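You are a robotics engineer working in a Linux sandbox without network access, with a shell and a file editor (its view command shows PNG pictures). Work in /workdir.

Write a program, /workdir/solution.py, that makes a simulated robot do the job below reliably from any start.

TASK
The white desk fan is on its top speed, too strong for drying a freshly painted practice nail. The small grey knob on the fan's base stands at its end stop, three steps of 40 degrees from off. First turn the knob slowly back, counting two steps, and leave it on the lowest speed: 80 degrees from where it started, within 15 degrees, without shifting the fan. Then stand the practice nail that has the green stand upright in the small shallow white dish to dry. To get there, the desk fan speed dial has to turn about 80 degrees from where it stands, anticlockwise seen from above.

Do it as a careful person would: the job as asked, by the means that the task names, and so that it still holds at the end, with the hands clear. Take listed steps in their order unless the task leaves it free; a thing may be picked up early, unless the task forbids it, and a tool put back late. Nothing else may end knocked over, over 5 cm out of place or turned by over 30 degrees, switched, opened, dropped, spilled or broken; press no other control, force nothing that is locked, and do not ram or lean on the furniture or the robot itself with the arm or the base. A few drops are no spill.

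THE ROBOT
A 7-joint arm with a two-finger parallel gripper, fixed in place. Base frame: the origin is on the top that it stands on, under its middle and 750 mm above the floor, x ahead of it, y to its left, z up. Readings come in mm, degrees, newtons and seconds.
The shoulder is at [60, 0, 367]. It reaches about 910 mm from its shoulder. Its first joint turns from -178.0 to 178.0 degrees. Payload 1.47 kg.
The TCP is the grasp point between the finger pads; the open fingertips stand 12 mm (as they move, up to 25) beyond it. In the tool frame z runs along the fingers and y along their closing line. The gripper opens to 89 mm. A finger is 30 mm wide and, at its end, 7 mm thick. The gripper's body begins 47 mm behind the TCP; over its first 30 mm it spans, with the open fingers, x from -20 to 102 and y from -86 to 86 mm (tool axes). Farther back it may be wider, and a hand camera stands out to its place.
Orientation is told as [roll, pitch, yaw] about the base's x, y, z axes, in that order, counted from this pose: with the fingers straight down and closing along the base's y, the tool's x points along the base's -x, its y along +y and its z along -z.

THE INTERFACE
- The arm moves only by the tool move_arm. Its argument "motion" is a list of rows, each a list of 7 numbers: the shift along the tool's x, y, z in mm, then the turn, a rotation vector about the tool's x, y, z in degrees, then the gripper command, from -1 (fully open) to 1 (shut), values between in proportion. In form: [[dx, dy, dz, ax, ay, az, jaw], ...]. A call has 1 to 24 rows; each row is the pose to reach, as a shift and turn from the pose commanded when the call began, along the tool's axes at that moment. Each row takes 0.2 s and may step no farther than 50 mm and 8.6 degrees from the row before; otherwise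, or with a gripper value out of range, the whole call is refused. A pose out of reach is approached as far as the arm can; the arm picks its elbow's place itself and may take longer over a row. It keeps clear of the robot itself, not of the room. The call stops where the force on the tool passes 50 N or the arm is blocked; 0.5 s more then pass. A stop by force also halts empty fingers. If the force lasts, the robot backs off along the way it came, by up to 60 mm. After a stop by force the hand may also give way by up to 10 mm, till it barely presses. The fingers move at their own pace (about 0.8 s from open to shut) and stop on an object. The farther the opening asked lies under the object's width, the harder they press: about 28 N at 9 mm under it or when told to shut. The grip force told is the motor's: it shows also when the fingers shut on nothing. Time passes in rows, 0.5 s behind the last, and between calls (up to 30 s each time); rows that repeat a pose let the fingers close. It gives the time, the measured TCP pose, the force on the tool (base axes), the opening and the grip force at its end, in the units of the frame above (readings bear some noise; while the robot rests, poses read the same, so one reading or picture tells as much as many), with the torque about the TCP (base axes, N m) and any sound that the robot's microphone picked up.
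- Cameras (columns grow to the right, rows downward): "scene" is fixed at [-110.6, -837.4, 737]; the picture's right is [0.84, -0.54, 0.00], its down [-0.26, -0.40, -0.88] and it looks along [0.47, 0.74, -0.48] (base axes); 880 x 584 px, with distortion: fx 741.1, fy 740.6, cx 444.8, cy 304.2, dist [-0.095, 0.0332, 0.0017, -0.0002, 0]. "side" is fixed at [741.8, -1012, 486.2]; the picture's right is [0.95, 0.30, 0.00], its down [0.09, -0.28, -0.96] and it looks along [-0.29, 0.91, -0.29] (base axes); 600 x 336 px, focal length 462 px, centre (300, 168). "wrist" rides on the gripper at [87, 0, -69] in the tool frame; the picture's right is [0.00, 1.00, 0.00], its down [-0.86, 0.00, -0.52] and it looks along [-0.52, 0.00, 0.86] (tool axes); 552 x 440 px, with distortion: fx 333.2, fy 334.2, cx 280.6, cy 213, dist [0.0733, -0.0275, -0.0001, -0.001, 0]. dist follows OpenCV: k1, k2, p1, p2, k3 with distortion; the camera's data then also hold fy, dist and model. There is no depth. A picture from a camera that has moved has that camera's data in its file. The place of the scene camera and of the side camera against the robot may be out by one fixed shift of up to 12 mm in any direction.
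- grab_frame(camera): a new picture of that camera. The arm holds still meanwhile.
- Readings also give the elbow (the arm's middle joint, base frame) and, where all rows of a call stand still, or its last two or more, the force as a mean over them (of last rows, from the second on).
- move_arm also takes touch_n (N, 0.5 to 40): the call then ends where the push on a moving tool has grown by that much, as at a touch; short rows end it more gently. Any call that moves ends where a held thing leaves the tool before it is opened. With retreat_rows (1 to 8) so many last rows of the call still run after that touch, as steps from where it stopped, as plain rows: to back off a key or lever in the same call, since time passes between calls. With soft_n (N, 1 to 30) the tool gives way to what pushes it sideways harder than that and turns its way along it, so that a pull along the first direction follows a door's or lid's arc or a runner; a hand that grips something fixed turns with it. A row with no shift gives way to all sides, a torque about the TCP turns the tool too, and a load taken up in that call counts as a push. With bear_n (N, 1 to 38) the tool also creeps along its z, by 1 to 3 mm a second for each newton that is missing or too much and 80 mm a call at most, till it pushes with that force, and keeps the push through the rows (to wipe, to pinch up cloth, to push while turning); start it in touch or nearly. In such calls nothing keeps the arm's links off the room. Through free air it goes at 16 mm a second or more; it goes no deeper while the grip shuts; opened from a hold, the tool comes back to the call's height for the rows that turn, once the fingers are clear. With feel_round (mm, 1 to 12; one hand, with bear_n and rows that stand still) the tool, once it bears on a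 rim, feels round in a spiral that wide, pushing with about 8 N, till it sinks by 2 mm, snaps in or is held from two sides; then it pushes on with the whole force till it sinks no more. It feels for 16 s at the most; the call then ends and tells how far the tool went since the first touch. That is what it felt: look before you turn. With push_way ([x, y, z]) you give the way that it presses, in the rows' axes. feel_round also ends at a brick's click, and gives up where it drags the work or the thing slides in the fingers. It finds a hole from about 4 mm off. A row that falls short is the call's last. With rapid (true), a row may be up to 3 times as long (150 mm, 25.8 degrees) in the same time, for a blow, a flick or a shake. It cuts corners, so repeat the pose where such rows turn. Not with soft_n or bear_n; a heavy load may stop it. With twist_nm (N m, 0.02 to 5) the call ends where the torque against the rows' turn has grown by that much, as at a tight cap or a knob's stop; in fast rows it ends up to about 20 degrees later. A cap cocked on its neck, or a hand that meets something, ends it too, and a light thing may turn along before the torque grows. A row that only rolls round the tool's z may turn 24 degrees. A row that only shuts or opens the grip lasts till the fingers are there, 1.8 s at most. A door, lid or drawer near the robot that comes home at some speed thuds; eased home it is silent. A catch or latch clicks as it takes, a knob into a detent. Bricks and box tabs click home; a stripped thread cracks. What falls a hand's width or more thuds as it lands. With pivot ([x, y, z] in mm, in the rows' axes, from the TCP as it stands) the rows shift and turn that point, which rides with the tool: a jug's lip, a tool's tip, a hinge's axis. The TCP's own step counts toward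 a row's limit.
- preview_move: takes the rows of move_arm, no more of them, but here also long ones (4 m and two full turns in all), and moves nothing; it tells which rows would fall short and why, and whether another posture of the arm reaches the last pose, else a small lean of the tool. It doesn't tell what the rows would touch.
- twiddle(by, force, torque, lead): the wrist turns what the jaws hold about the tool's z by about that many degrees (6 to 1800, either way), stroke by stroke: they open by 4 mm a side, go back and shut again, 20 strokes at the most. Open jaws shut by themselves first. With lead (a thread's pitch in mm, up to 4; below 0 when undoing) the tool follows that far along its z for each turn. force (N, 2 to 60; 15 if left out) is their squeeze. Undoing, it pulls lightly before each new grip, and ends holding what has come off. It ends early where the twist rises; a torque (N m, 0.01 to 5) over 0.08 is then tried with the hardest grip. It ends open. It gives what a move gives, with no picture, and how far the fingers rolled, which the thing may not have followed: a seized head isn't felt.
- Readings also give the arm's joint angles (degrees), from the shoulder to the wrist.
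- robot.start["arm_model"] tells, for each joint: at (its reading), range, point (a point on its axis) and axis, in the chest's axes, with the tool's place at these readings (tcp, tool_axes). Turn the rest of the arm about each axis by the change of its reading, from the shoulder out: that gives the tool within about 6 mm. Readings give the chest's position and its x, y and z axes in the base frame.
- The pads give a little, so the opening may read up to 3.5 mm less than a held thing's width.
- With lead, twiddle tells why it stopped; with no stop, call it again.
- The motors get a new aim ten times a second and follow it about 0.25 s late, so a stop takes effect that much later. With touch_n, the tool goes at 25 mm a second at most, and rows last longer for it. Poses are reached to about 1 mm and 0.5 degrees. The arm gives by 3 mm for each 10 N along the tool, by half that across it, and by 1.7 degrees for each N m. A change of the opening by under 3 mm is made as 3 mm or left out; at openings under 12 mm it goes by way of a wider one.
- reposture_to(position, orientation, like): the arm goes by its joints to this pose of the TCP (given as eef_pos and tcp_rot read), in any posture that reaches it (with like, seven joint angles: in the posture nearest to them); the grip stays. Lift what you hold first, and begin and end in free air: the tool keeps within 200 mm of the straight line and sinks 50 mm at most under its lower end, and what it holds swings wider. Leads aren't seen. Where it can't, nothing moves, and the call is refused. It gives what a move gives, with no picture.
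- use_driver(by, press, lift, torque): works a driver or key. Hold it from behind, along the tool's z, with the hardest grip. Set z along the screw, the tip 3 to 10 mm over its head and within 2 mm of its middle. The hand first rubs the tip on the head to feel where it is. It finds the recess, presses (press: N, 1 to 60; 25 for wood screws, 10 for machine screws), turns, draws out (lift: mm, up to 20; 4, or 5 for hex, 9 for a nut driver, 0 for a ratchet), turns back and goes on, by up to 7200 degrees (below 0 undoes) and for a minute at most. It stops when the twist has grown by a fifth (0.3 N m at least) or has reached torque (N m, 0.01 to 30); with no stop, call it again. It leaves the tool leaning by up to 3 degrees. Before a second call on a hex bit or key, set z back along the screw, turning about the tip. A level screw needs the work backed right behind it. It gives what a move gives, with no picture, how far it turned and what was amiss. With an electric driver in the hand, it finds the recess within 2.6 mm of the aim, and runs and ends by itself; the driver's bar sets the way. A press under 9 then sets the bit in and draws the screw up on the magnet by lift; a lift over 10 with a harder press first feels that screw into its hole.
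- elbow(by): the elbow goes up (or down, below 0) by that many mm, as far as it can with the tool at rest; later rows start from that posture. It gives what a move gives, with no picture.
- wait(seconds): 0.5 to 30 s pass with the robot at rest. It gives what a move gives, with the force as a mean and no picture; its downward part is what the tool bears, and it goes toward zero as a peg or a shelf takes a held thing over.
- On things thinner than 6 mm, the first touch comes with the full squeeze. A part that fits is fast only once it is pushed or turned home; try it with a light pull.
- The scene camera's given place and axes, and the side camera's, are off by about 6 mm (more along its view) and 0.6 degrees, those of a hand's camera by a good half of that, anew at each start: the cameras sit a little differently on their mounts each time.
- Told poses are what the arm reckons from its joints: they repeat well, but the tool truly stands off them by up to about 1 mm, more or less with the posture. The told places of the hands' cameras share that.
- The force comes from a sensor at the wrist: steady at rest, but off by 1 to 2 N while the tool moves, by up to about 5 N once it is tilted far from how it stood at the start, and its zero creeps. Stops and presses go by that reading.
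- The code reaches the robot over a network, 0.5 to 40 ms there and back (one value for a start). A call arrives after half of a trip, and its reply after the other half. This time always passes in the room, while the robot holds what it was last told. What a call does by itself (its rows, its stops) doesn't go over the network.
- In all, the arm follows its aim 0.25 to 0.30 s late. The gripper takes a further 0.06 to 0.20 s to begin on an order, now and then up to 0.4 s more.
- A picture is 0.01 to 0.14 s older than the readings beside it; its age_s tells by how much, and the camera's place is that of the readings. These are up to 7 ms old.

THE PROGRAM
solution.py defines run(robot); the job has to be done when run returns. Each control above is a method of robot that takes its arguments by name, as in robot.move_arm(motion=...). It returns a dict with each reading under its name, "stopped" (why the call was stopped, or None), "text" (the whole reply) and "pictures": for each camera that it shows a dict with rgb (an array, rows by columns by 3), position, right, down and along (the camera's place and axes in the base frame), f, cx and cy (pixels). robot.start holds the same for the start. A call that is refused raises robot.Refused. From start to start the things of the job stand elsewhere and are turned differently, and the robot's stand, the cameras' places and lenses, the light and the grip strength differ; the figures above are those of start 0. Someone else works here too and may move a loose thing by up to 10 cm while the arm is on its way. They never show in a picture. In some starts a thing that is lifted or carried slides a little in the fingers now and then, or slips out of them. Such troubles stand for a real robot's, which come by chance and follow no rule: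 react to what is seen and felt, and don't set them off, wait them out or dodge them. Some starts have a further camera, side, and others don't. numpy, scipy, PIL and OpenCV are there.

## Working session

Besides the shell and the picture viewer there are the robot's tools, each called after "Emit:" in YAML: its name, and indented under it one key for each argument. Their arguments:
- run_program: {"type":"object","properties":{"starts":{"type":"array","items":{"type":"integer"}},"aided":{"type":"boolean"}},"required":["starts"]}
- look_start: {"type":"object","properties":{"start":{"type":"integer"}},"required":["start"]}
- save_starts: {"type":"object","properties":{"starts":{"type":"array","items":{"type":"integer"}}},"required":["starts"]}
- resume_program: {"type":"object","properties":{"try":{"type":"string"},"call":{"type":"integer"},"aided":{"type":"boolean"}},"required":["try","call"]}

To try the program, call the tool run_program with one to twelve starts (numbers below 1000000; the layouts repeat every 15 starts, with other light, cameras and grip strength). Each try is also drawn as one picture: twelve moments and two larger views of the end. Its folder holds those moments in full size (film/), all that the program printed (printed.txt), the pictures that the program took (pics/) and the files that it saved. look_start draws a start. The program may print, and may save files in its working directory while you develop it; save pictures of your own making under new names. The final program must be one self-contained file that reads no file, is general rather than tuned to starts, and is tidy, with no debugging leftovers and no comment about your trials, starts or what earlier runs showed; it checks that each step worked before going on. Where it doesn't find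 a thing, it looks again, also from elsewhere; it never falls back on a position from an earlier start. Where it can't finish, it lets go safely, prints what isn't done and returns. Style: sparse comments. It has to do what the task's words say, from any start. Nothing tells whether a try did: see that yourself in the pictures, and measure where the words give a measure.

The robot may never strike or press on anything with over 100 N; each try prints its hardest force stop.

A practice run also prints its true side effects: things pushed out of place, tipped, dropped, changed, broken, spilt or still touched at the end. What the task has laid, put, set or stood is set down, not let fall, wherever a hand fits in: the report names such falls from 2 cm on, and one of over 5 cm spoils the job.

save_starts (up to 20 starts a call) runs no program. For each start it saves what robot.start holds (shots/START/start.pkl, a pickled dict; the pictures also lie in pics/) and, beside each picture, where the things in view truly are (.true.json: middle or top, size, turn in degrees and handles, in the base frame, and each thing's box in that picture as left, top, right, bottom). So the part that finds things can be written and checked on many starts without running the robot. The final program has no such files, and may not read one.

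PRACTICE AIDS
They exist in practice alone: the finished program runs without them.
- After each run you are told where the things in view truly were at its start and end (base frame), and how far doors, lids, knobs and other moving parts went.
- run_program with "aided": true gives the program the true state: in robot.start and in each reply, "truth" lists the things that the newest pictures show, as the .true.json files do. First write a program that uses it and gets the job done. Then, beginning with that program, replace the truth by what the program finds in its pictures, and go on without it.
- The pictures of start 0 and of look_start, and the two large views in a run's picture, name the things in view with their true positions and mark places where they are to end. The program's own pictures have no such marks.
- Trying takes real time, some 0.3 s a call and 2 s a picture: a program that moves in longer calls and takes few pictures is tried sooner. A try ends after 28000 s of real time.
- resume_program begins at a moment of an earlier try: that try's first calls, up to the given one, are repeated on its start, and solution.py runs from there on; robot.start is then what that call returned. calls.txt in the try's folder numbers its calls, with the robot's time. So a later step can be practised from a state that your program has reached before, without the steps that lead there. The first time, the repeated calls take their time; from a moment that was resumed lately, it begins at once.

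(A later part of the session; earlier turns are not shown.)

View /workdir/pics/ov0.png

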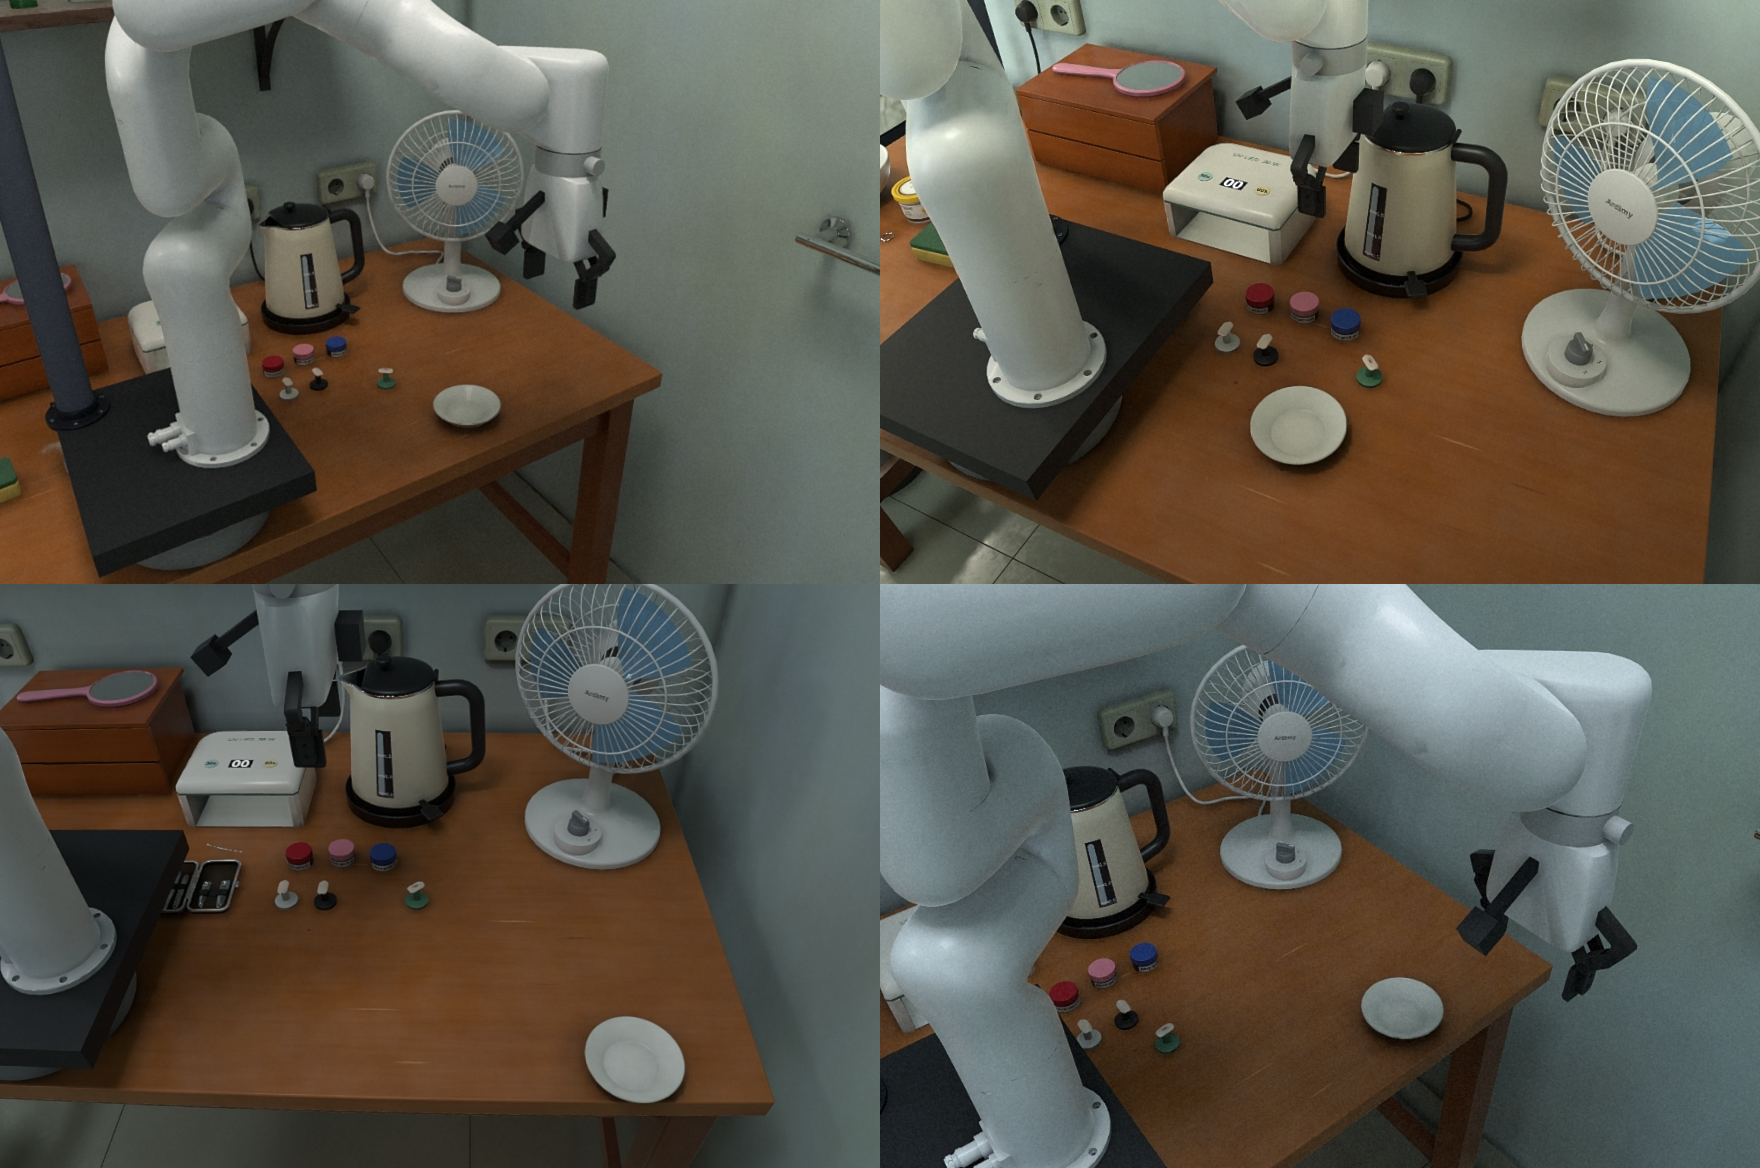

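View /workdir/pics/ov1.png

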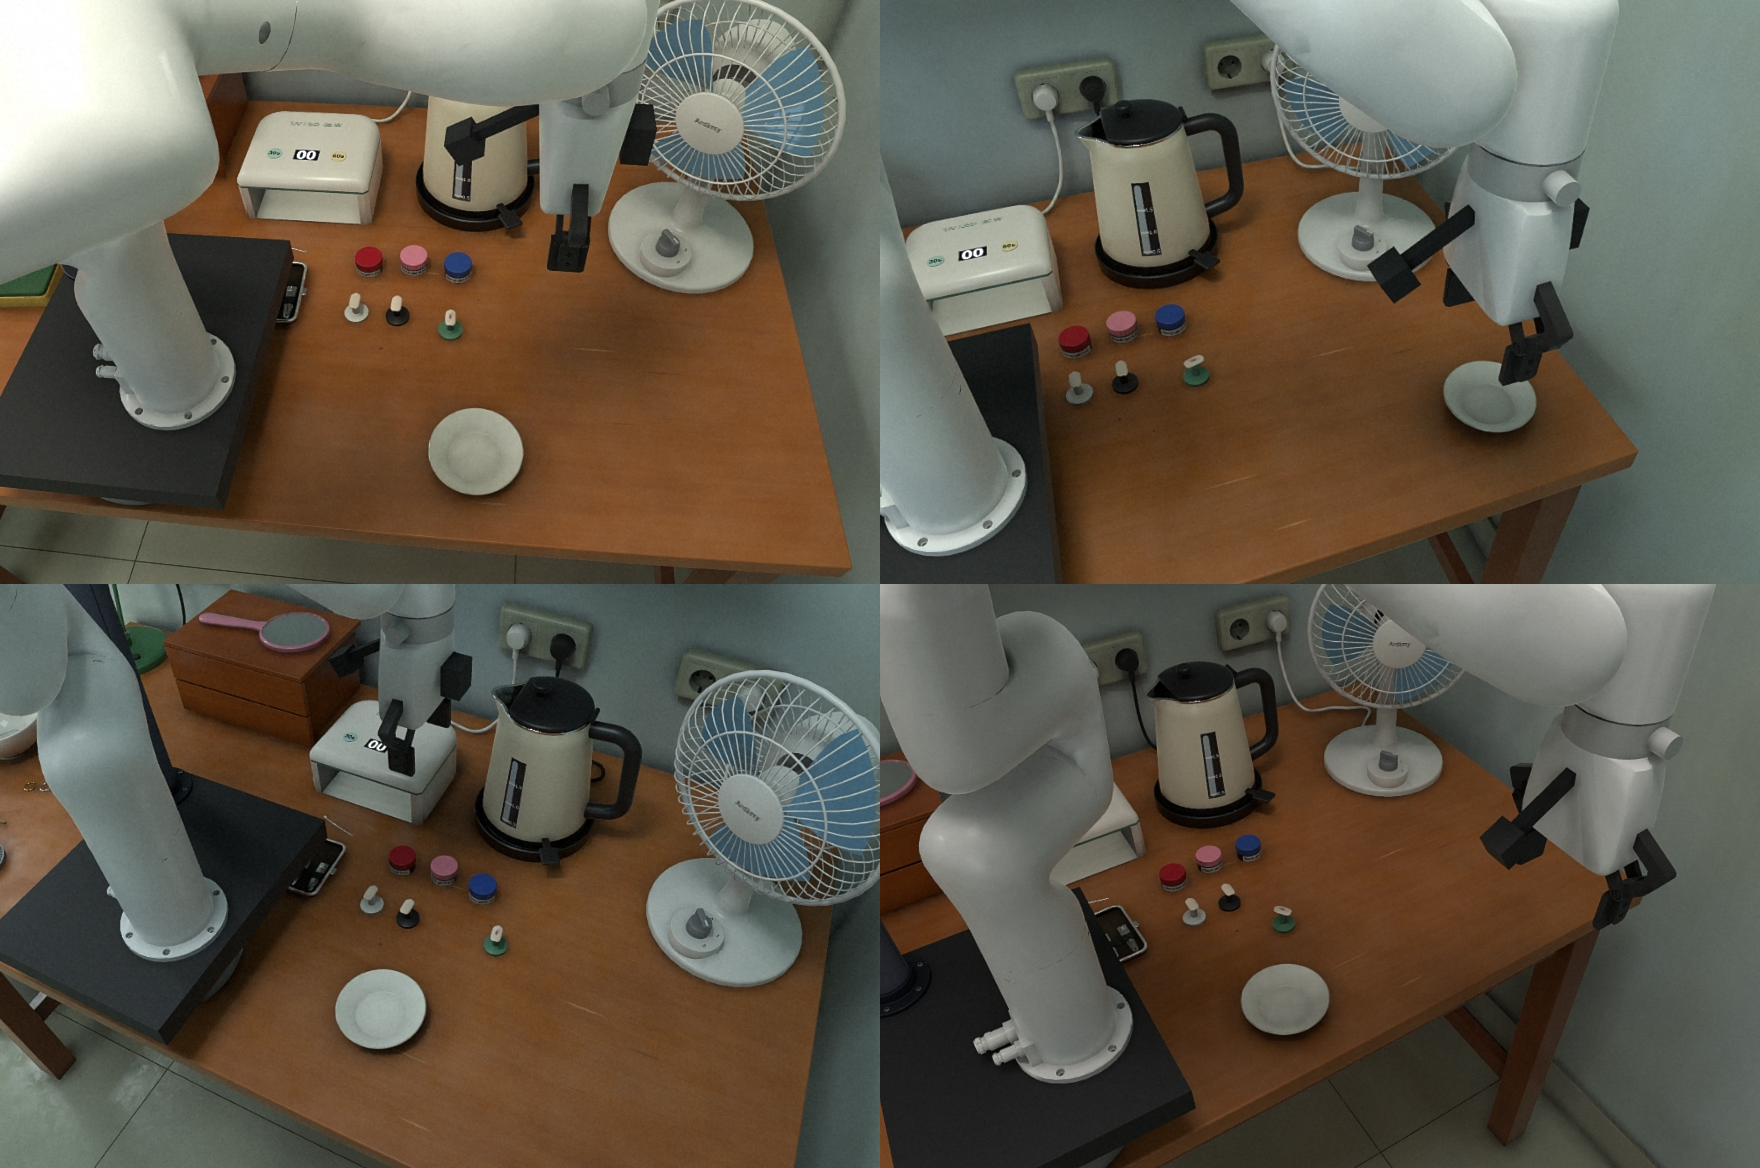

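View /workdir/pics/ov2.png

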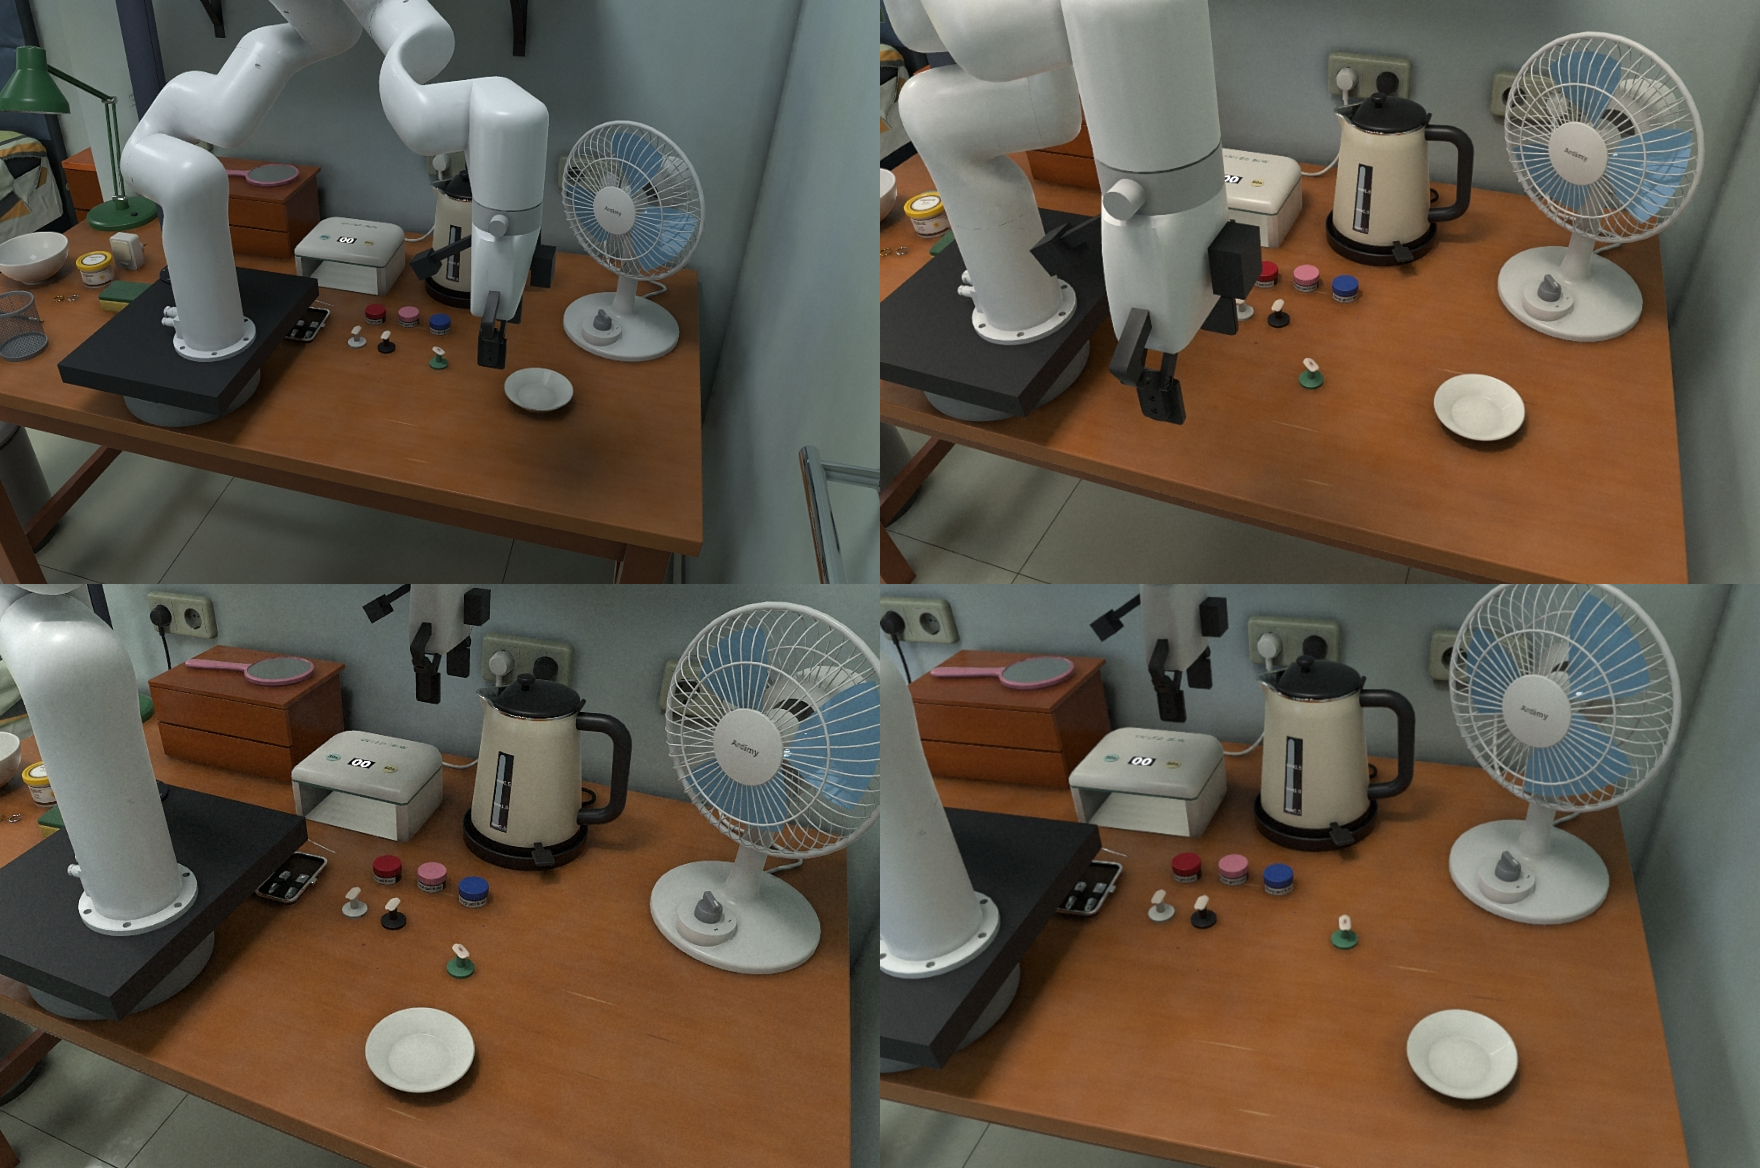

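View /workdir/pics/ov3.png

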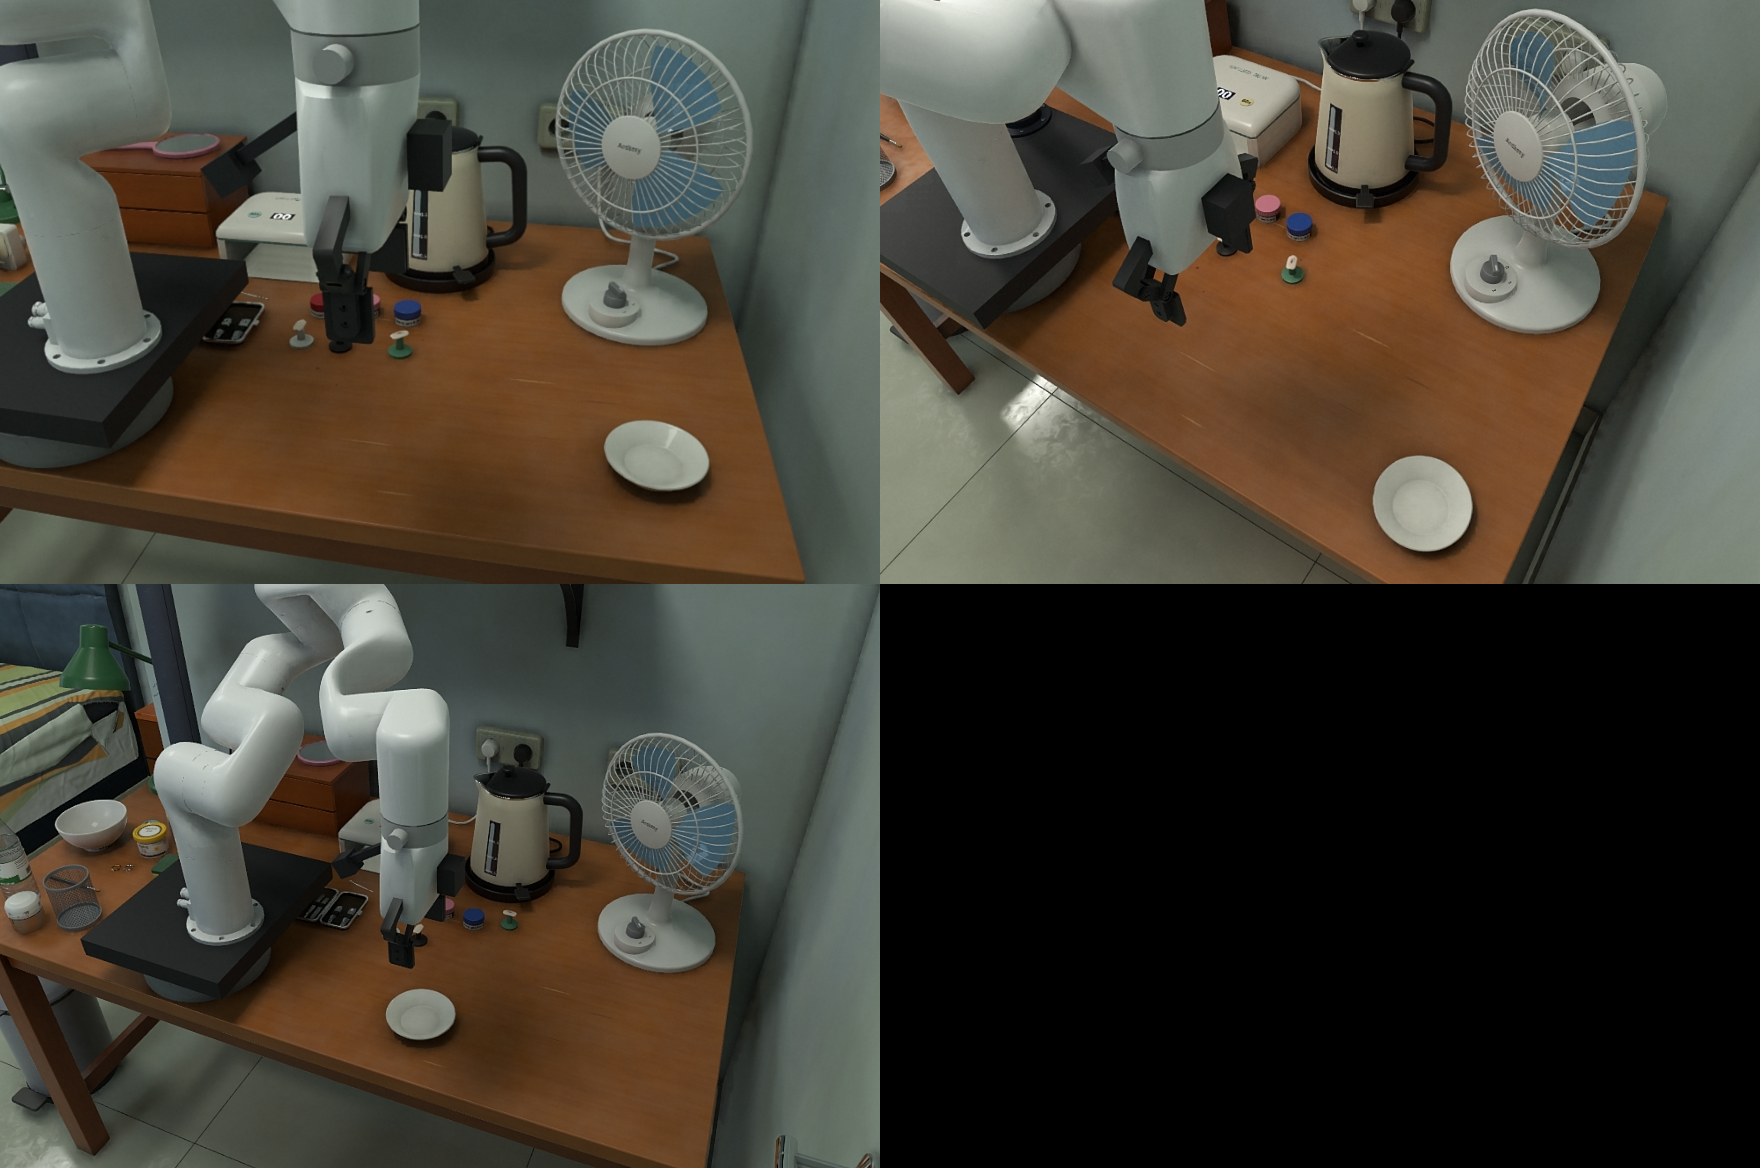

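```bash
cd /workdir; cat > crop.py <<'E'
import pickle,json,numpy as np,cv2
for name,key in (('knob','dial'),('nail','green')):
    t=[]
    for i in range(15):
        s=pickle.load(open(f'shots/{i}/start.pkl','rb'))
        tr=json.load(open(f'shots/{i}/pics/000_scene.true.json'))
        b=[x for x in tr['things'] if key in x['name']][0]['box']
        cx,cy=(b[0]+b[2])//2,(b[1]+b[3])//2
        r=45 if name=='knob' else 28
        im=s['pictures']['scene']['rgb'][cy-r:cy+r,cx-r:cx+r]
        t.append(cv2.resize(im,(340,340),interpolation=cv2.INTER_CUBIC))
    cv2.imwrite(f'pics/{name}.png',np.vstack([np.hstack(t[k*5:k*5+5]) for k in range(3)])[...,::-1])
w=[];sd=[]
for i in range(15):
    s=pickle.load(open(f'shots/{i}/start.pkl','rb'))
    w.append(cv2.resize(s['pictures']['wrist']['rgb'],(368,293)));sd.append(cv2.resize(s['pictures']['side']['rgb'],(600,336)))
    print(i,s['joint angles'],s['pictures']['side']['position'],s['pictures']['wrist']['position']-s['eef_pos'],s['pictures']['wrist']['f'],s['pictures']['wrist']['along'])
cv2.imwrite('pics/wr.png',np.vstack([np.hstack(w[k*5:k*5+5]) for k in range(3)])[...,::-1])
cv2.imwrite('pics/sd.png',np.vstack([np.hstack(sd[k*3:k*3+3]) for k in range(5)])[...,::-1])
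E
python3 crop.py
```

```text
0 [-36.2, -3.7, 8.3, 122.7, 0.6, 60.9, 151.9] [  741.8 -1012.    486.2] [-87.2   0.6  69.5] 333.2 [ 0.5189 -0.0019 -0.8548]
1 [47.2, -11.1, 7.1, 150.3, 2.1, 40.8, -127.3] [ 561.  -905.7  439.2] [-86.2  -0.3  69.9] 333.2 [ 5.169e-01 -7.000e-04 -8.561e-01]
2 [55.9, -30.9, -30.1, 144.7, -16.7, 63.6, -143.1] [  517.5 -1324.5   713.9] [-86.1   0.1  69.9] 333.2 [ 0.5184  0.0029 -0.8551]
3 [-50.8, 5.1, 21.8, 118.8, -2.4, 56.4, 152.2] [ 289.2 -804.4  308.5] [-86.9   1.   70. ] 333.2 [ 5.17e-01 -8.00e-04 -8.56e-01]
4 [89.1, -38.0, -67.5, 129.2, -36.8, 71.7, -139.8] [  61.1 -917.3  557. ] [-87.1  -0.6  70. ] 333.2 [ 5.171e-01 -6.000e-04 -8.559e-01]
5 [10.9, 6.3, -23.6, 122.2, 3.2, 52.1, 165.4] [ 660.9 -613.2  289.3] [-86.5  -0.7  70.1] 333.2 [ 0.5181 -0.001  -0.8553]
6 [46.6, -19.6, 7.1, 152.0, 3.2, 47.6, -128.9] [ 241.9 -638.5  331. ] [-85.9  -0.3  70.1] 333.2 [ 0.5158 -0.     -0.8567]
7 [-54.3, 3.8, 24.9, 116.6, -1.9, 60.0, 151.5] [ 696.6 -703.1  493.5] [-86.3  -0.5  70.2] 333.2 [ 0.5165 -0.0013 -0.8563]
8 [64.5, 48.9, -91.2, 118.2, 52.1, 72.7, 131.6] [-274.6  399.8  441.2] [-86.1  -0.7  69.8] 333.2 [ 5.182e-01  4.000e-04 -8.554e-01]
9 [-56.2, -11.5, 24.3, 132.2, 5.5, 58.5, 144.8] [ -10.2 -951.8  579.1] [-87.1  -0.5  70.3] 333.2 [ 5.158e-01 -2.000e-04 -8.568e-01]
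10 [59.3, 3.0, 6.1, 130.3, -0.4, 46.7, -114.4] [  18.3 -860.1  478.5] [-87.3   0.1  70. ] 333.2 [ 5.165e-01 -1.000e-04 -8.563e-01]
11 [58.8, -6.9, 6.7, 144.2, 1.2, 42.7, -115.4] [  93.7 -861.6  362.4] [-86.2  -0.2  70. ] 333.2 [ 0.5166  0.     -0.8563]
12 [-45.2, -10.7, 19.3, 132.2, 4.1, 58.0, 151.6] [-206.   485.7  326.5] [-86.8  -0.4  70. ] 333.2 [ 5.167e-01  7.000e-04 -8.561e-01]
13 [75.6, -38.9, -72.1, 132.3, -40.4, 67.6, -153.9] [ 195.9 -580.1  430.2] [-86.9   0.7  70. ] 333.2 [ 0.5182 -0.0022 -0.8553]
14 [-103.1, -54.8, 74.8, 131.5, 54.1, 77.2, 124.7] [ 399.4 -655.7  344.5] [-86.9  -0.3  69.9] 333.2 [ 0.5166  0.0024 -0.8562]
```

View /workdir/pics/knob.png

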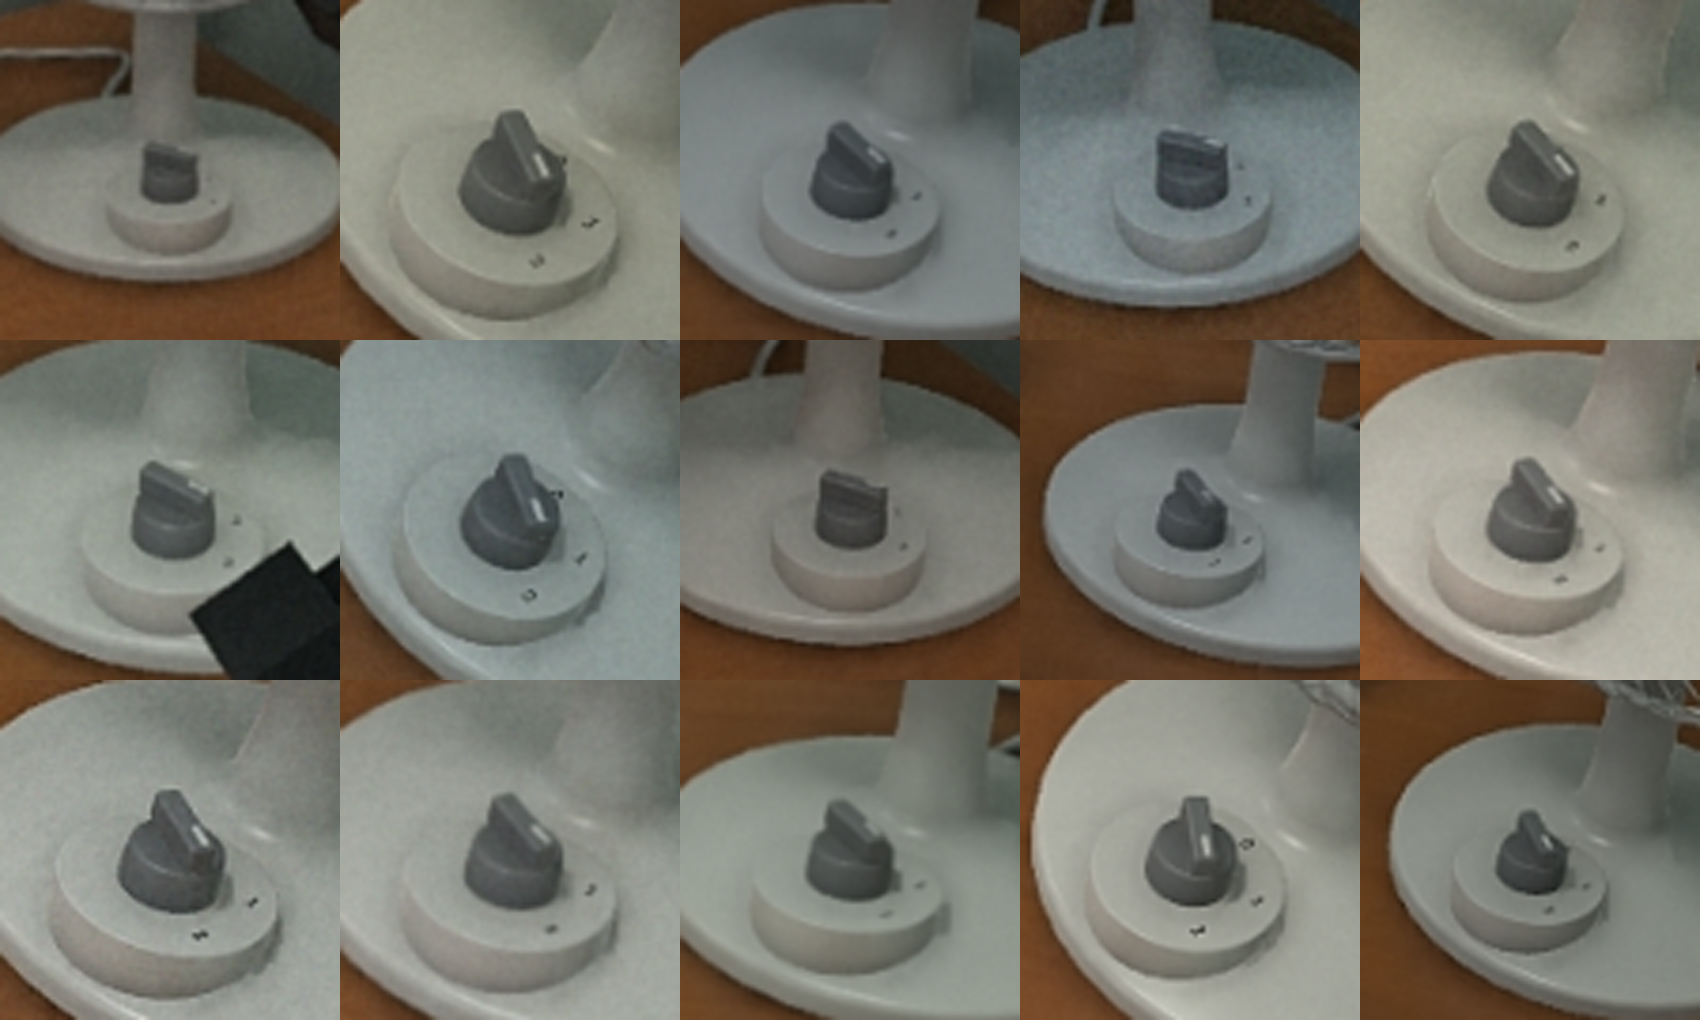

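View /workdir/pics/nail.png

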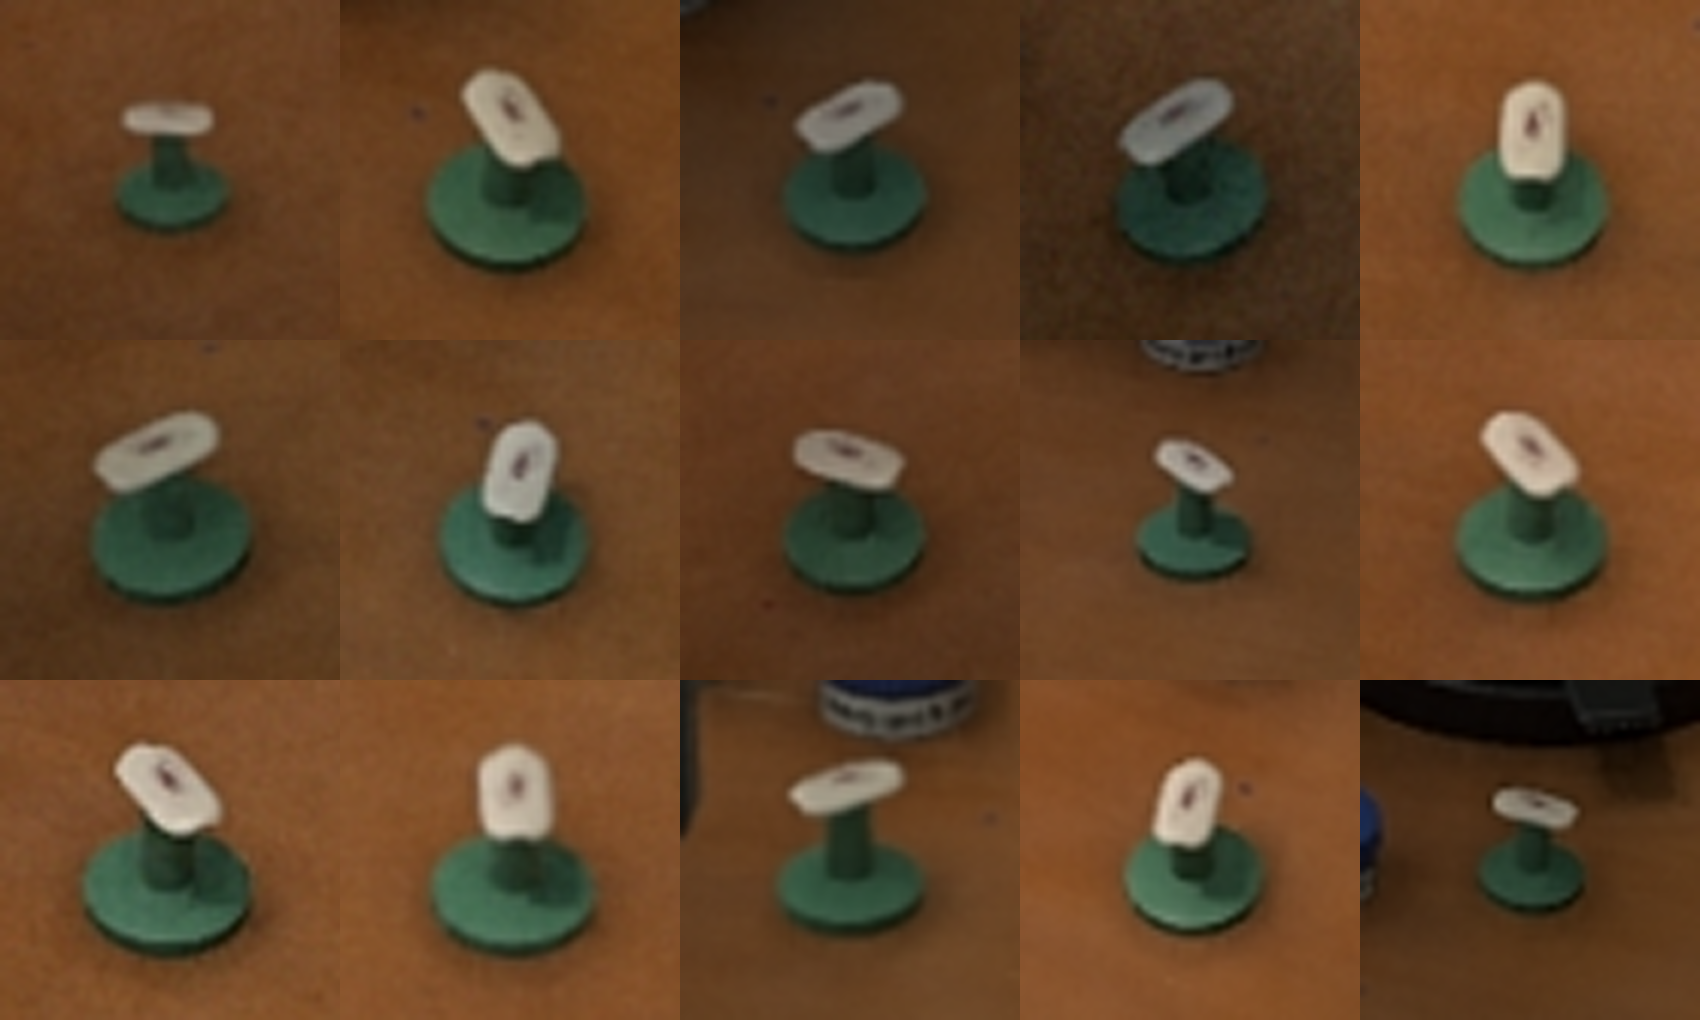

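View /workdir/pics/sd.png

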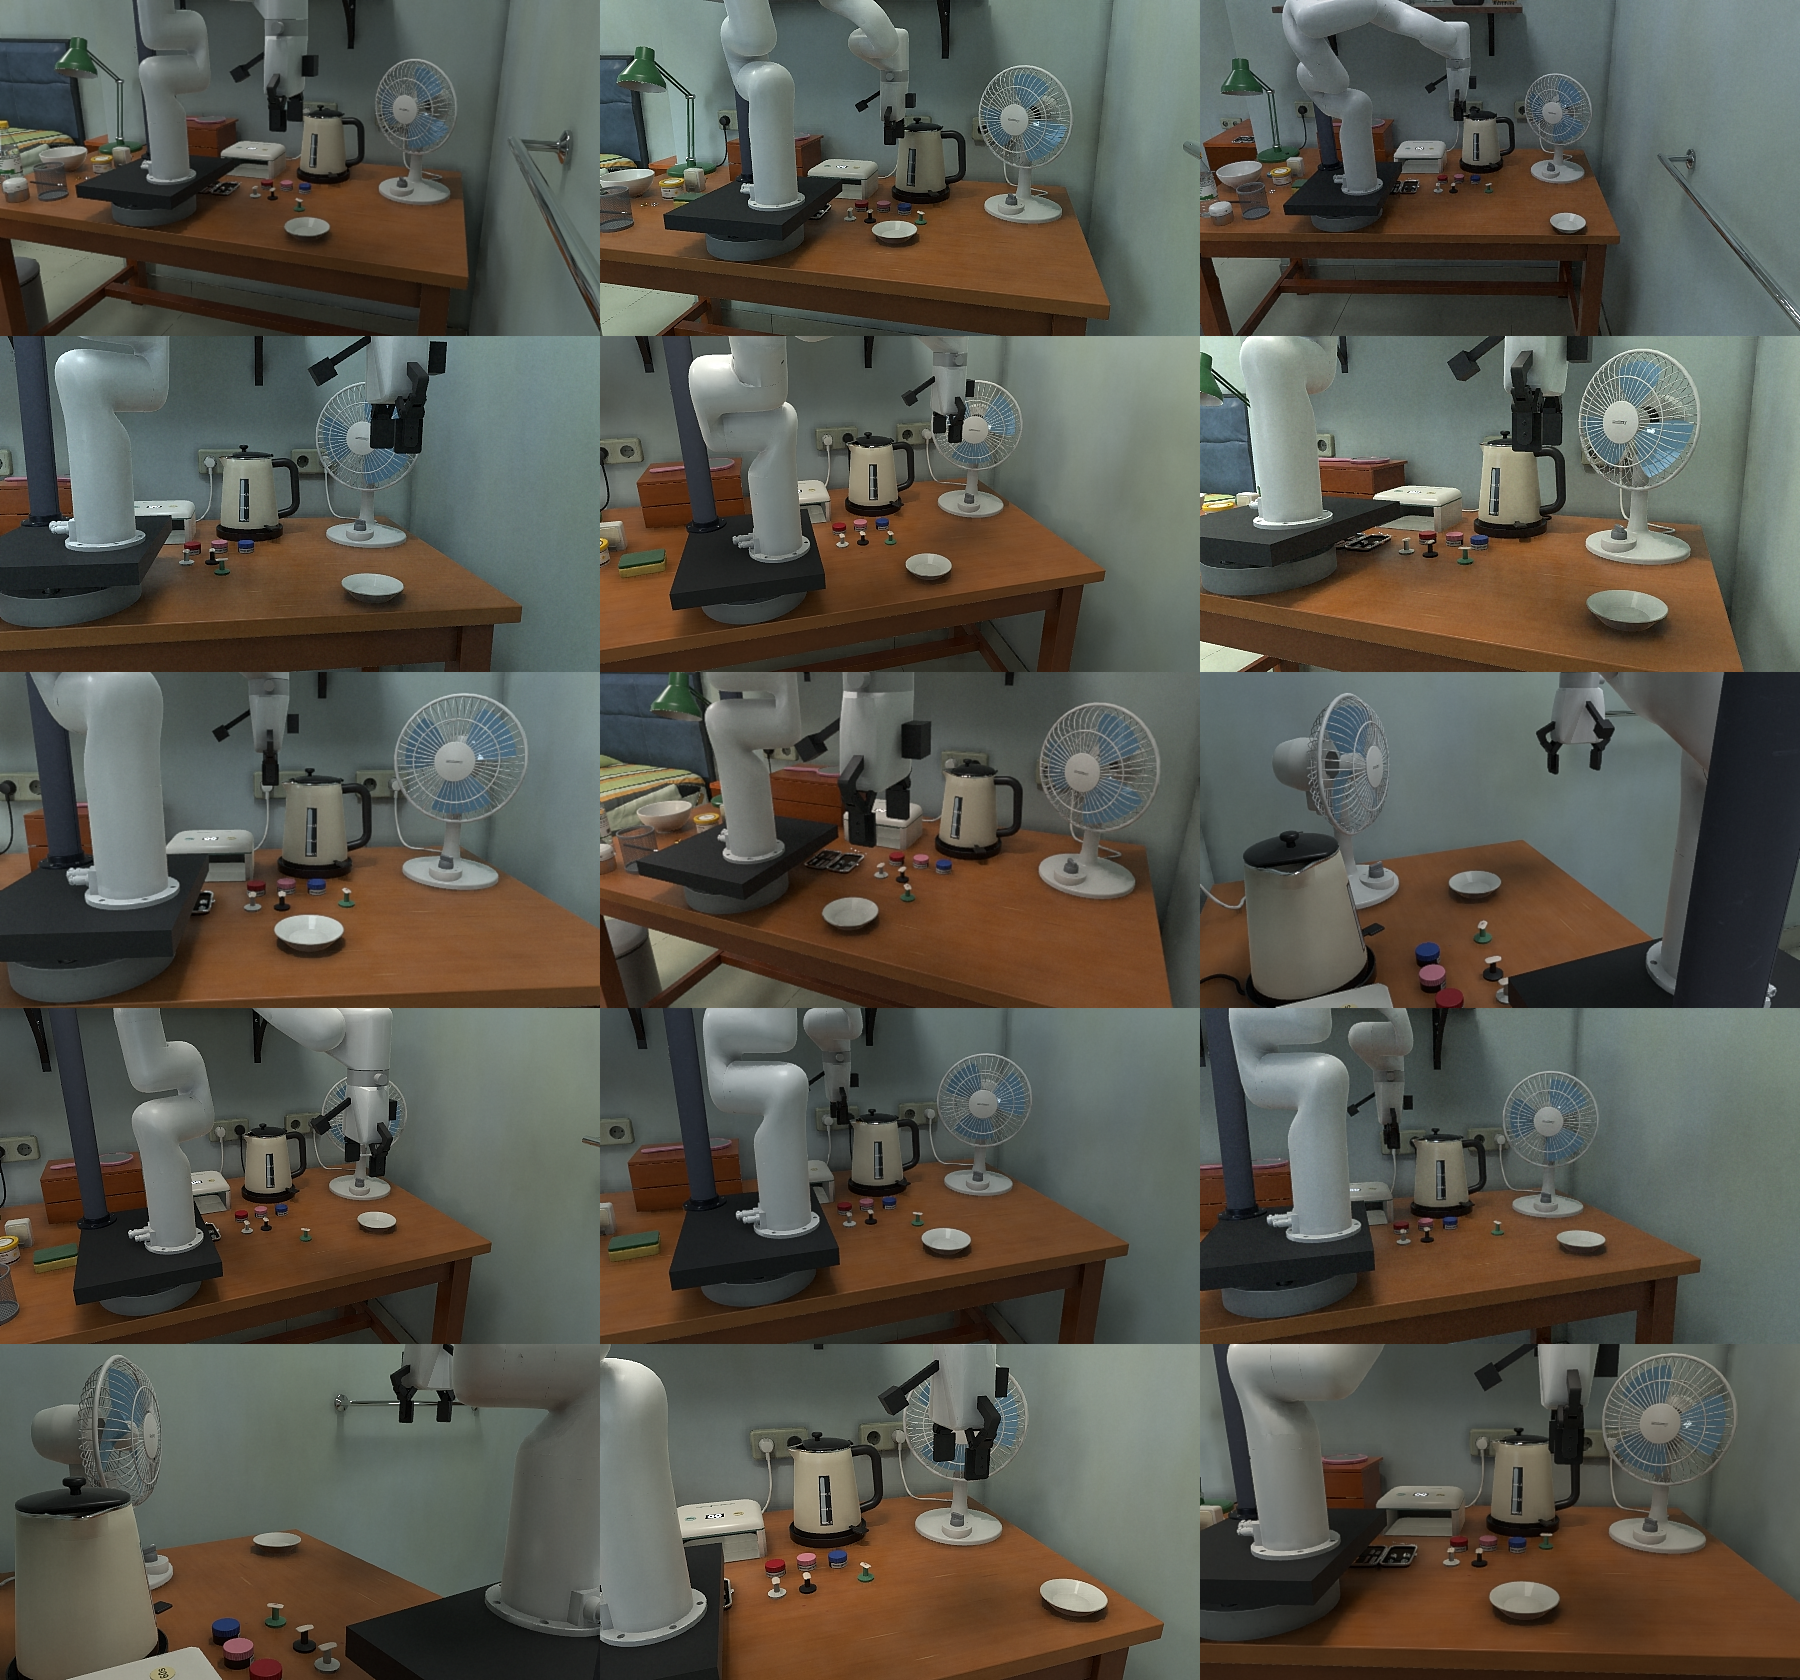

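```bash
cd /workdir; cat > geo.py <<'E'
import pickle,json,numpy as np,cv2
def proj(p,P):
    P=np.atleast_2d(P)-p['position']
    x=P@p['right']/(P@p['along']);y=P@p['down']/(P@p['along'])
    k1,k2,p1,p2,k3=p.get('dist',[0]*5);r=x*x+y*y;g=1+k1*r+k2*r*r+k3*r**3
    return np.c_[p['f']*(x*g+2*p1*x*y+p2*(r+2*x*x))+p['cx'],p.get('fy',p['f'])*(y*g+p1*(r+2*y*y)+2*p2*x*y)+p['cy']]
def load(i):
    s=pickle.load(open(f'shots/{i}/start.pkl','rb'))
    tr=json.load(open(f'shots/{i}/pics/000_scene.true.json'))['things']
    return s,{t['name']:t for t in tr}
if __name__=='__main__':
    out=[]
    for i,c in((13,'scene'),(8,'side'),(12,'side'),(1,'scene')):
        s,t=load(i);p=s['pictures'][c];K=np.array(t['desk fan speed dial']['pivot']);K[2]=0
        F=np.array([-.5,-.866,0]);L=np.array([.866,-.5,0]);Z=np.array([0,0,1.])
        a=np.linspace(0,2*np.pi,100)[:,None]
        cur=[K+F*-18+Z*266+134*(L*np.cos(a)+Z*np.sin(a)),K+F*25+Z*266+36*(L*np.cos(a)+Z*np.sin(a)),K+F*18+Z*266+75*(L*np.cos(a)+Z*np.sin(a)),
             K+Z*36+33*(L*np.cos(a)+F*np.sin(a)),K+Z*48+14*(L*np.cos(a)+F*np.sin(a)),K-F*38+Z*10+(100*L*np.cos(a)+80*F*np.sin(a))]
        uv=np.vstack([proj(p,q) for q in cur]);lo=(uv.min(0)-15).astype(int).clip(0);hi=(uv.max(0)+15).astype(int)
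        im=p['rgb'][lo[1]:hi[1],lo[0]:hi[0]];k=900/im.shape[0]
        im=cv2.resize(im,None,fx=k,fy=k,interpolation=cv2.INTER_CUBIC)
        for q in cur:
            for u in proj(p,q): cv2.circle(im,tuple(((u-lo+.5)*k).astype(int)),1,(255,0,0),-1)
        out.append(im[:900])
    cv2.imwrite('pics/a.png',np.hstack(out)[...,::-1])
E
python3 geo.py
```

```text
(no output)
```

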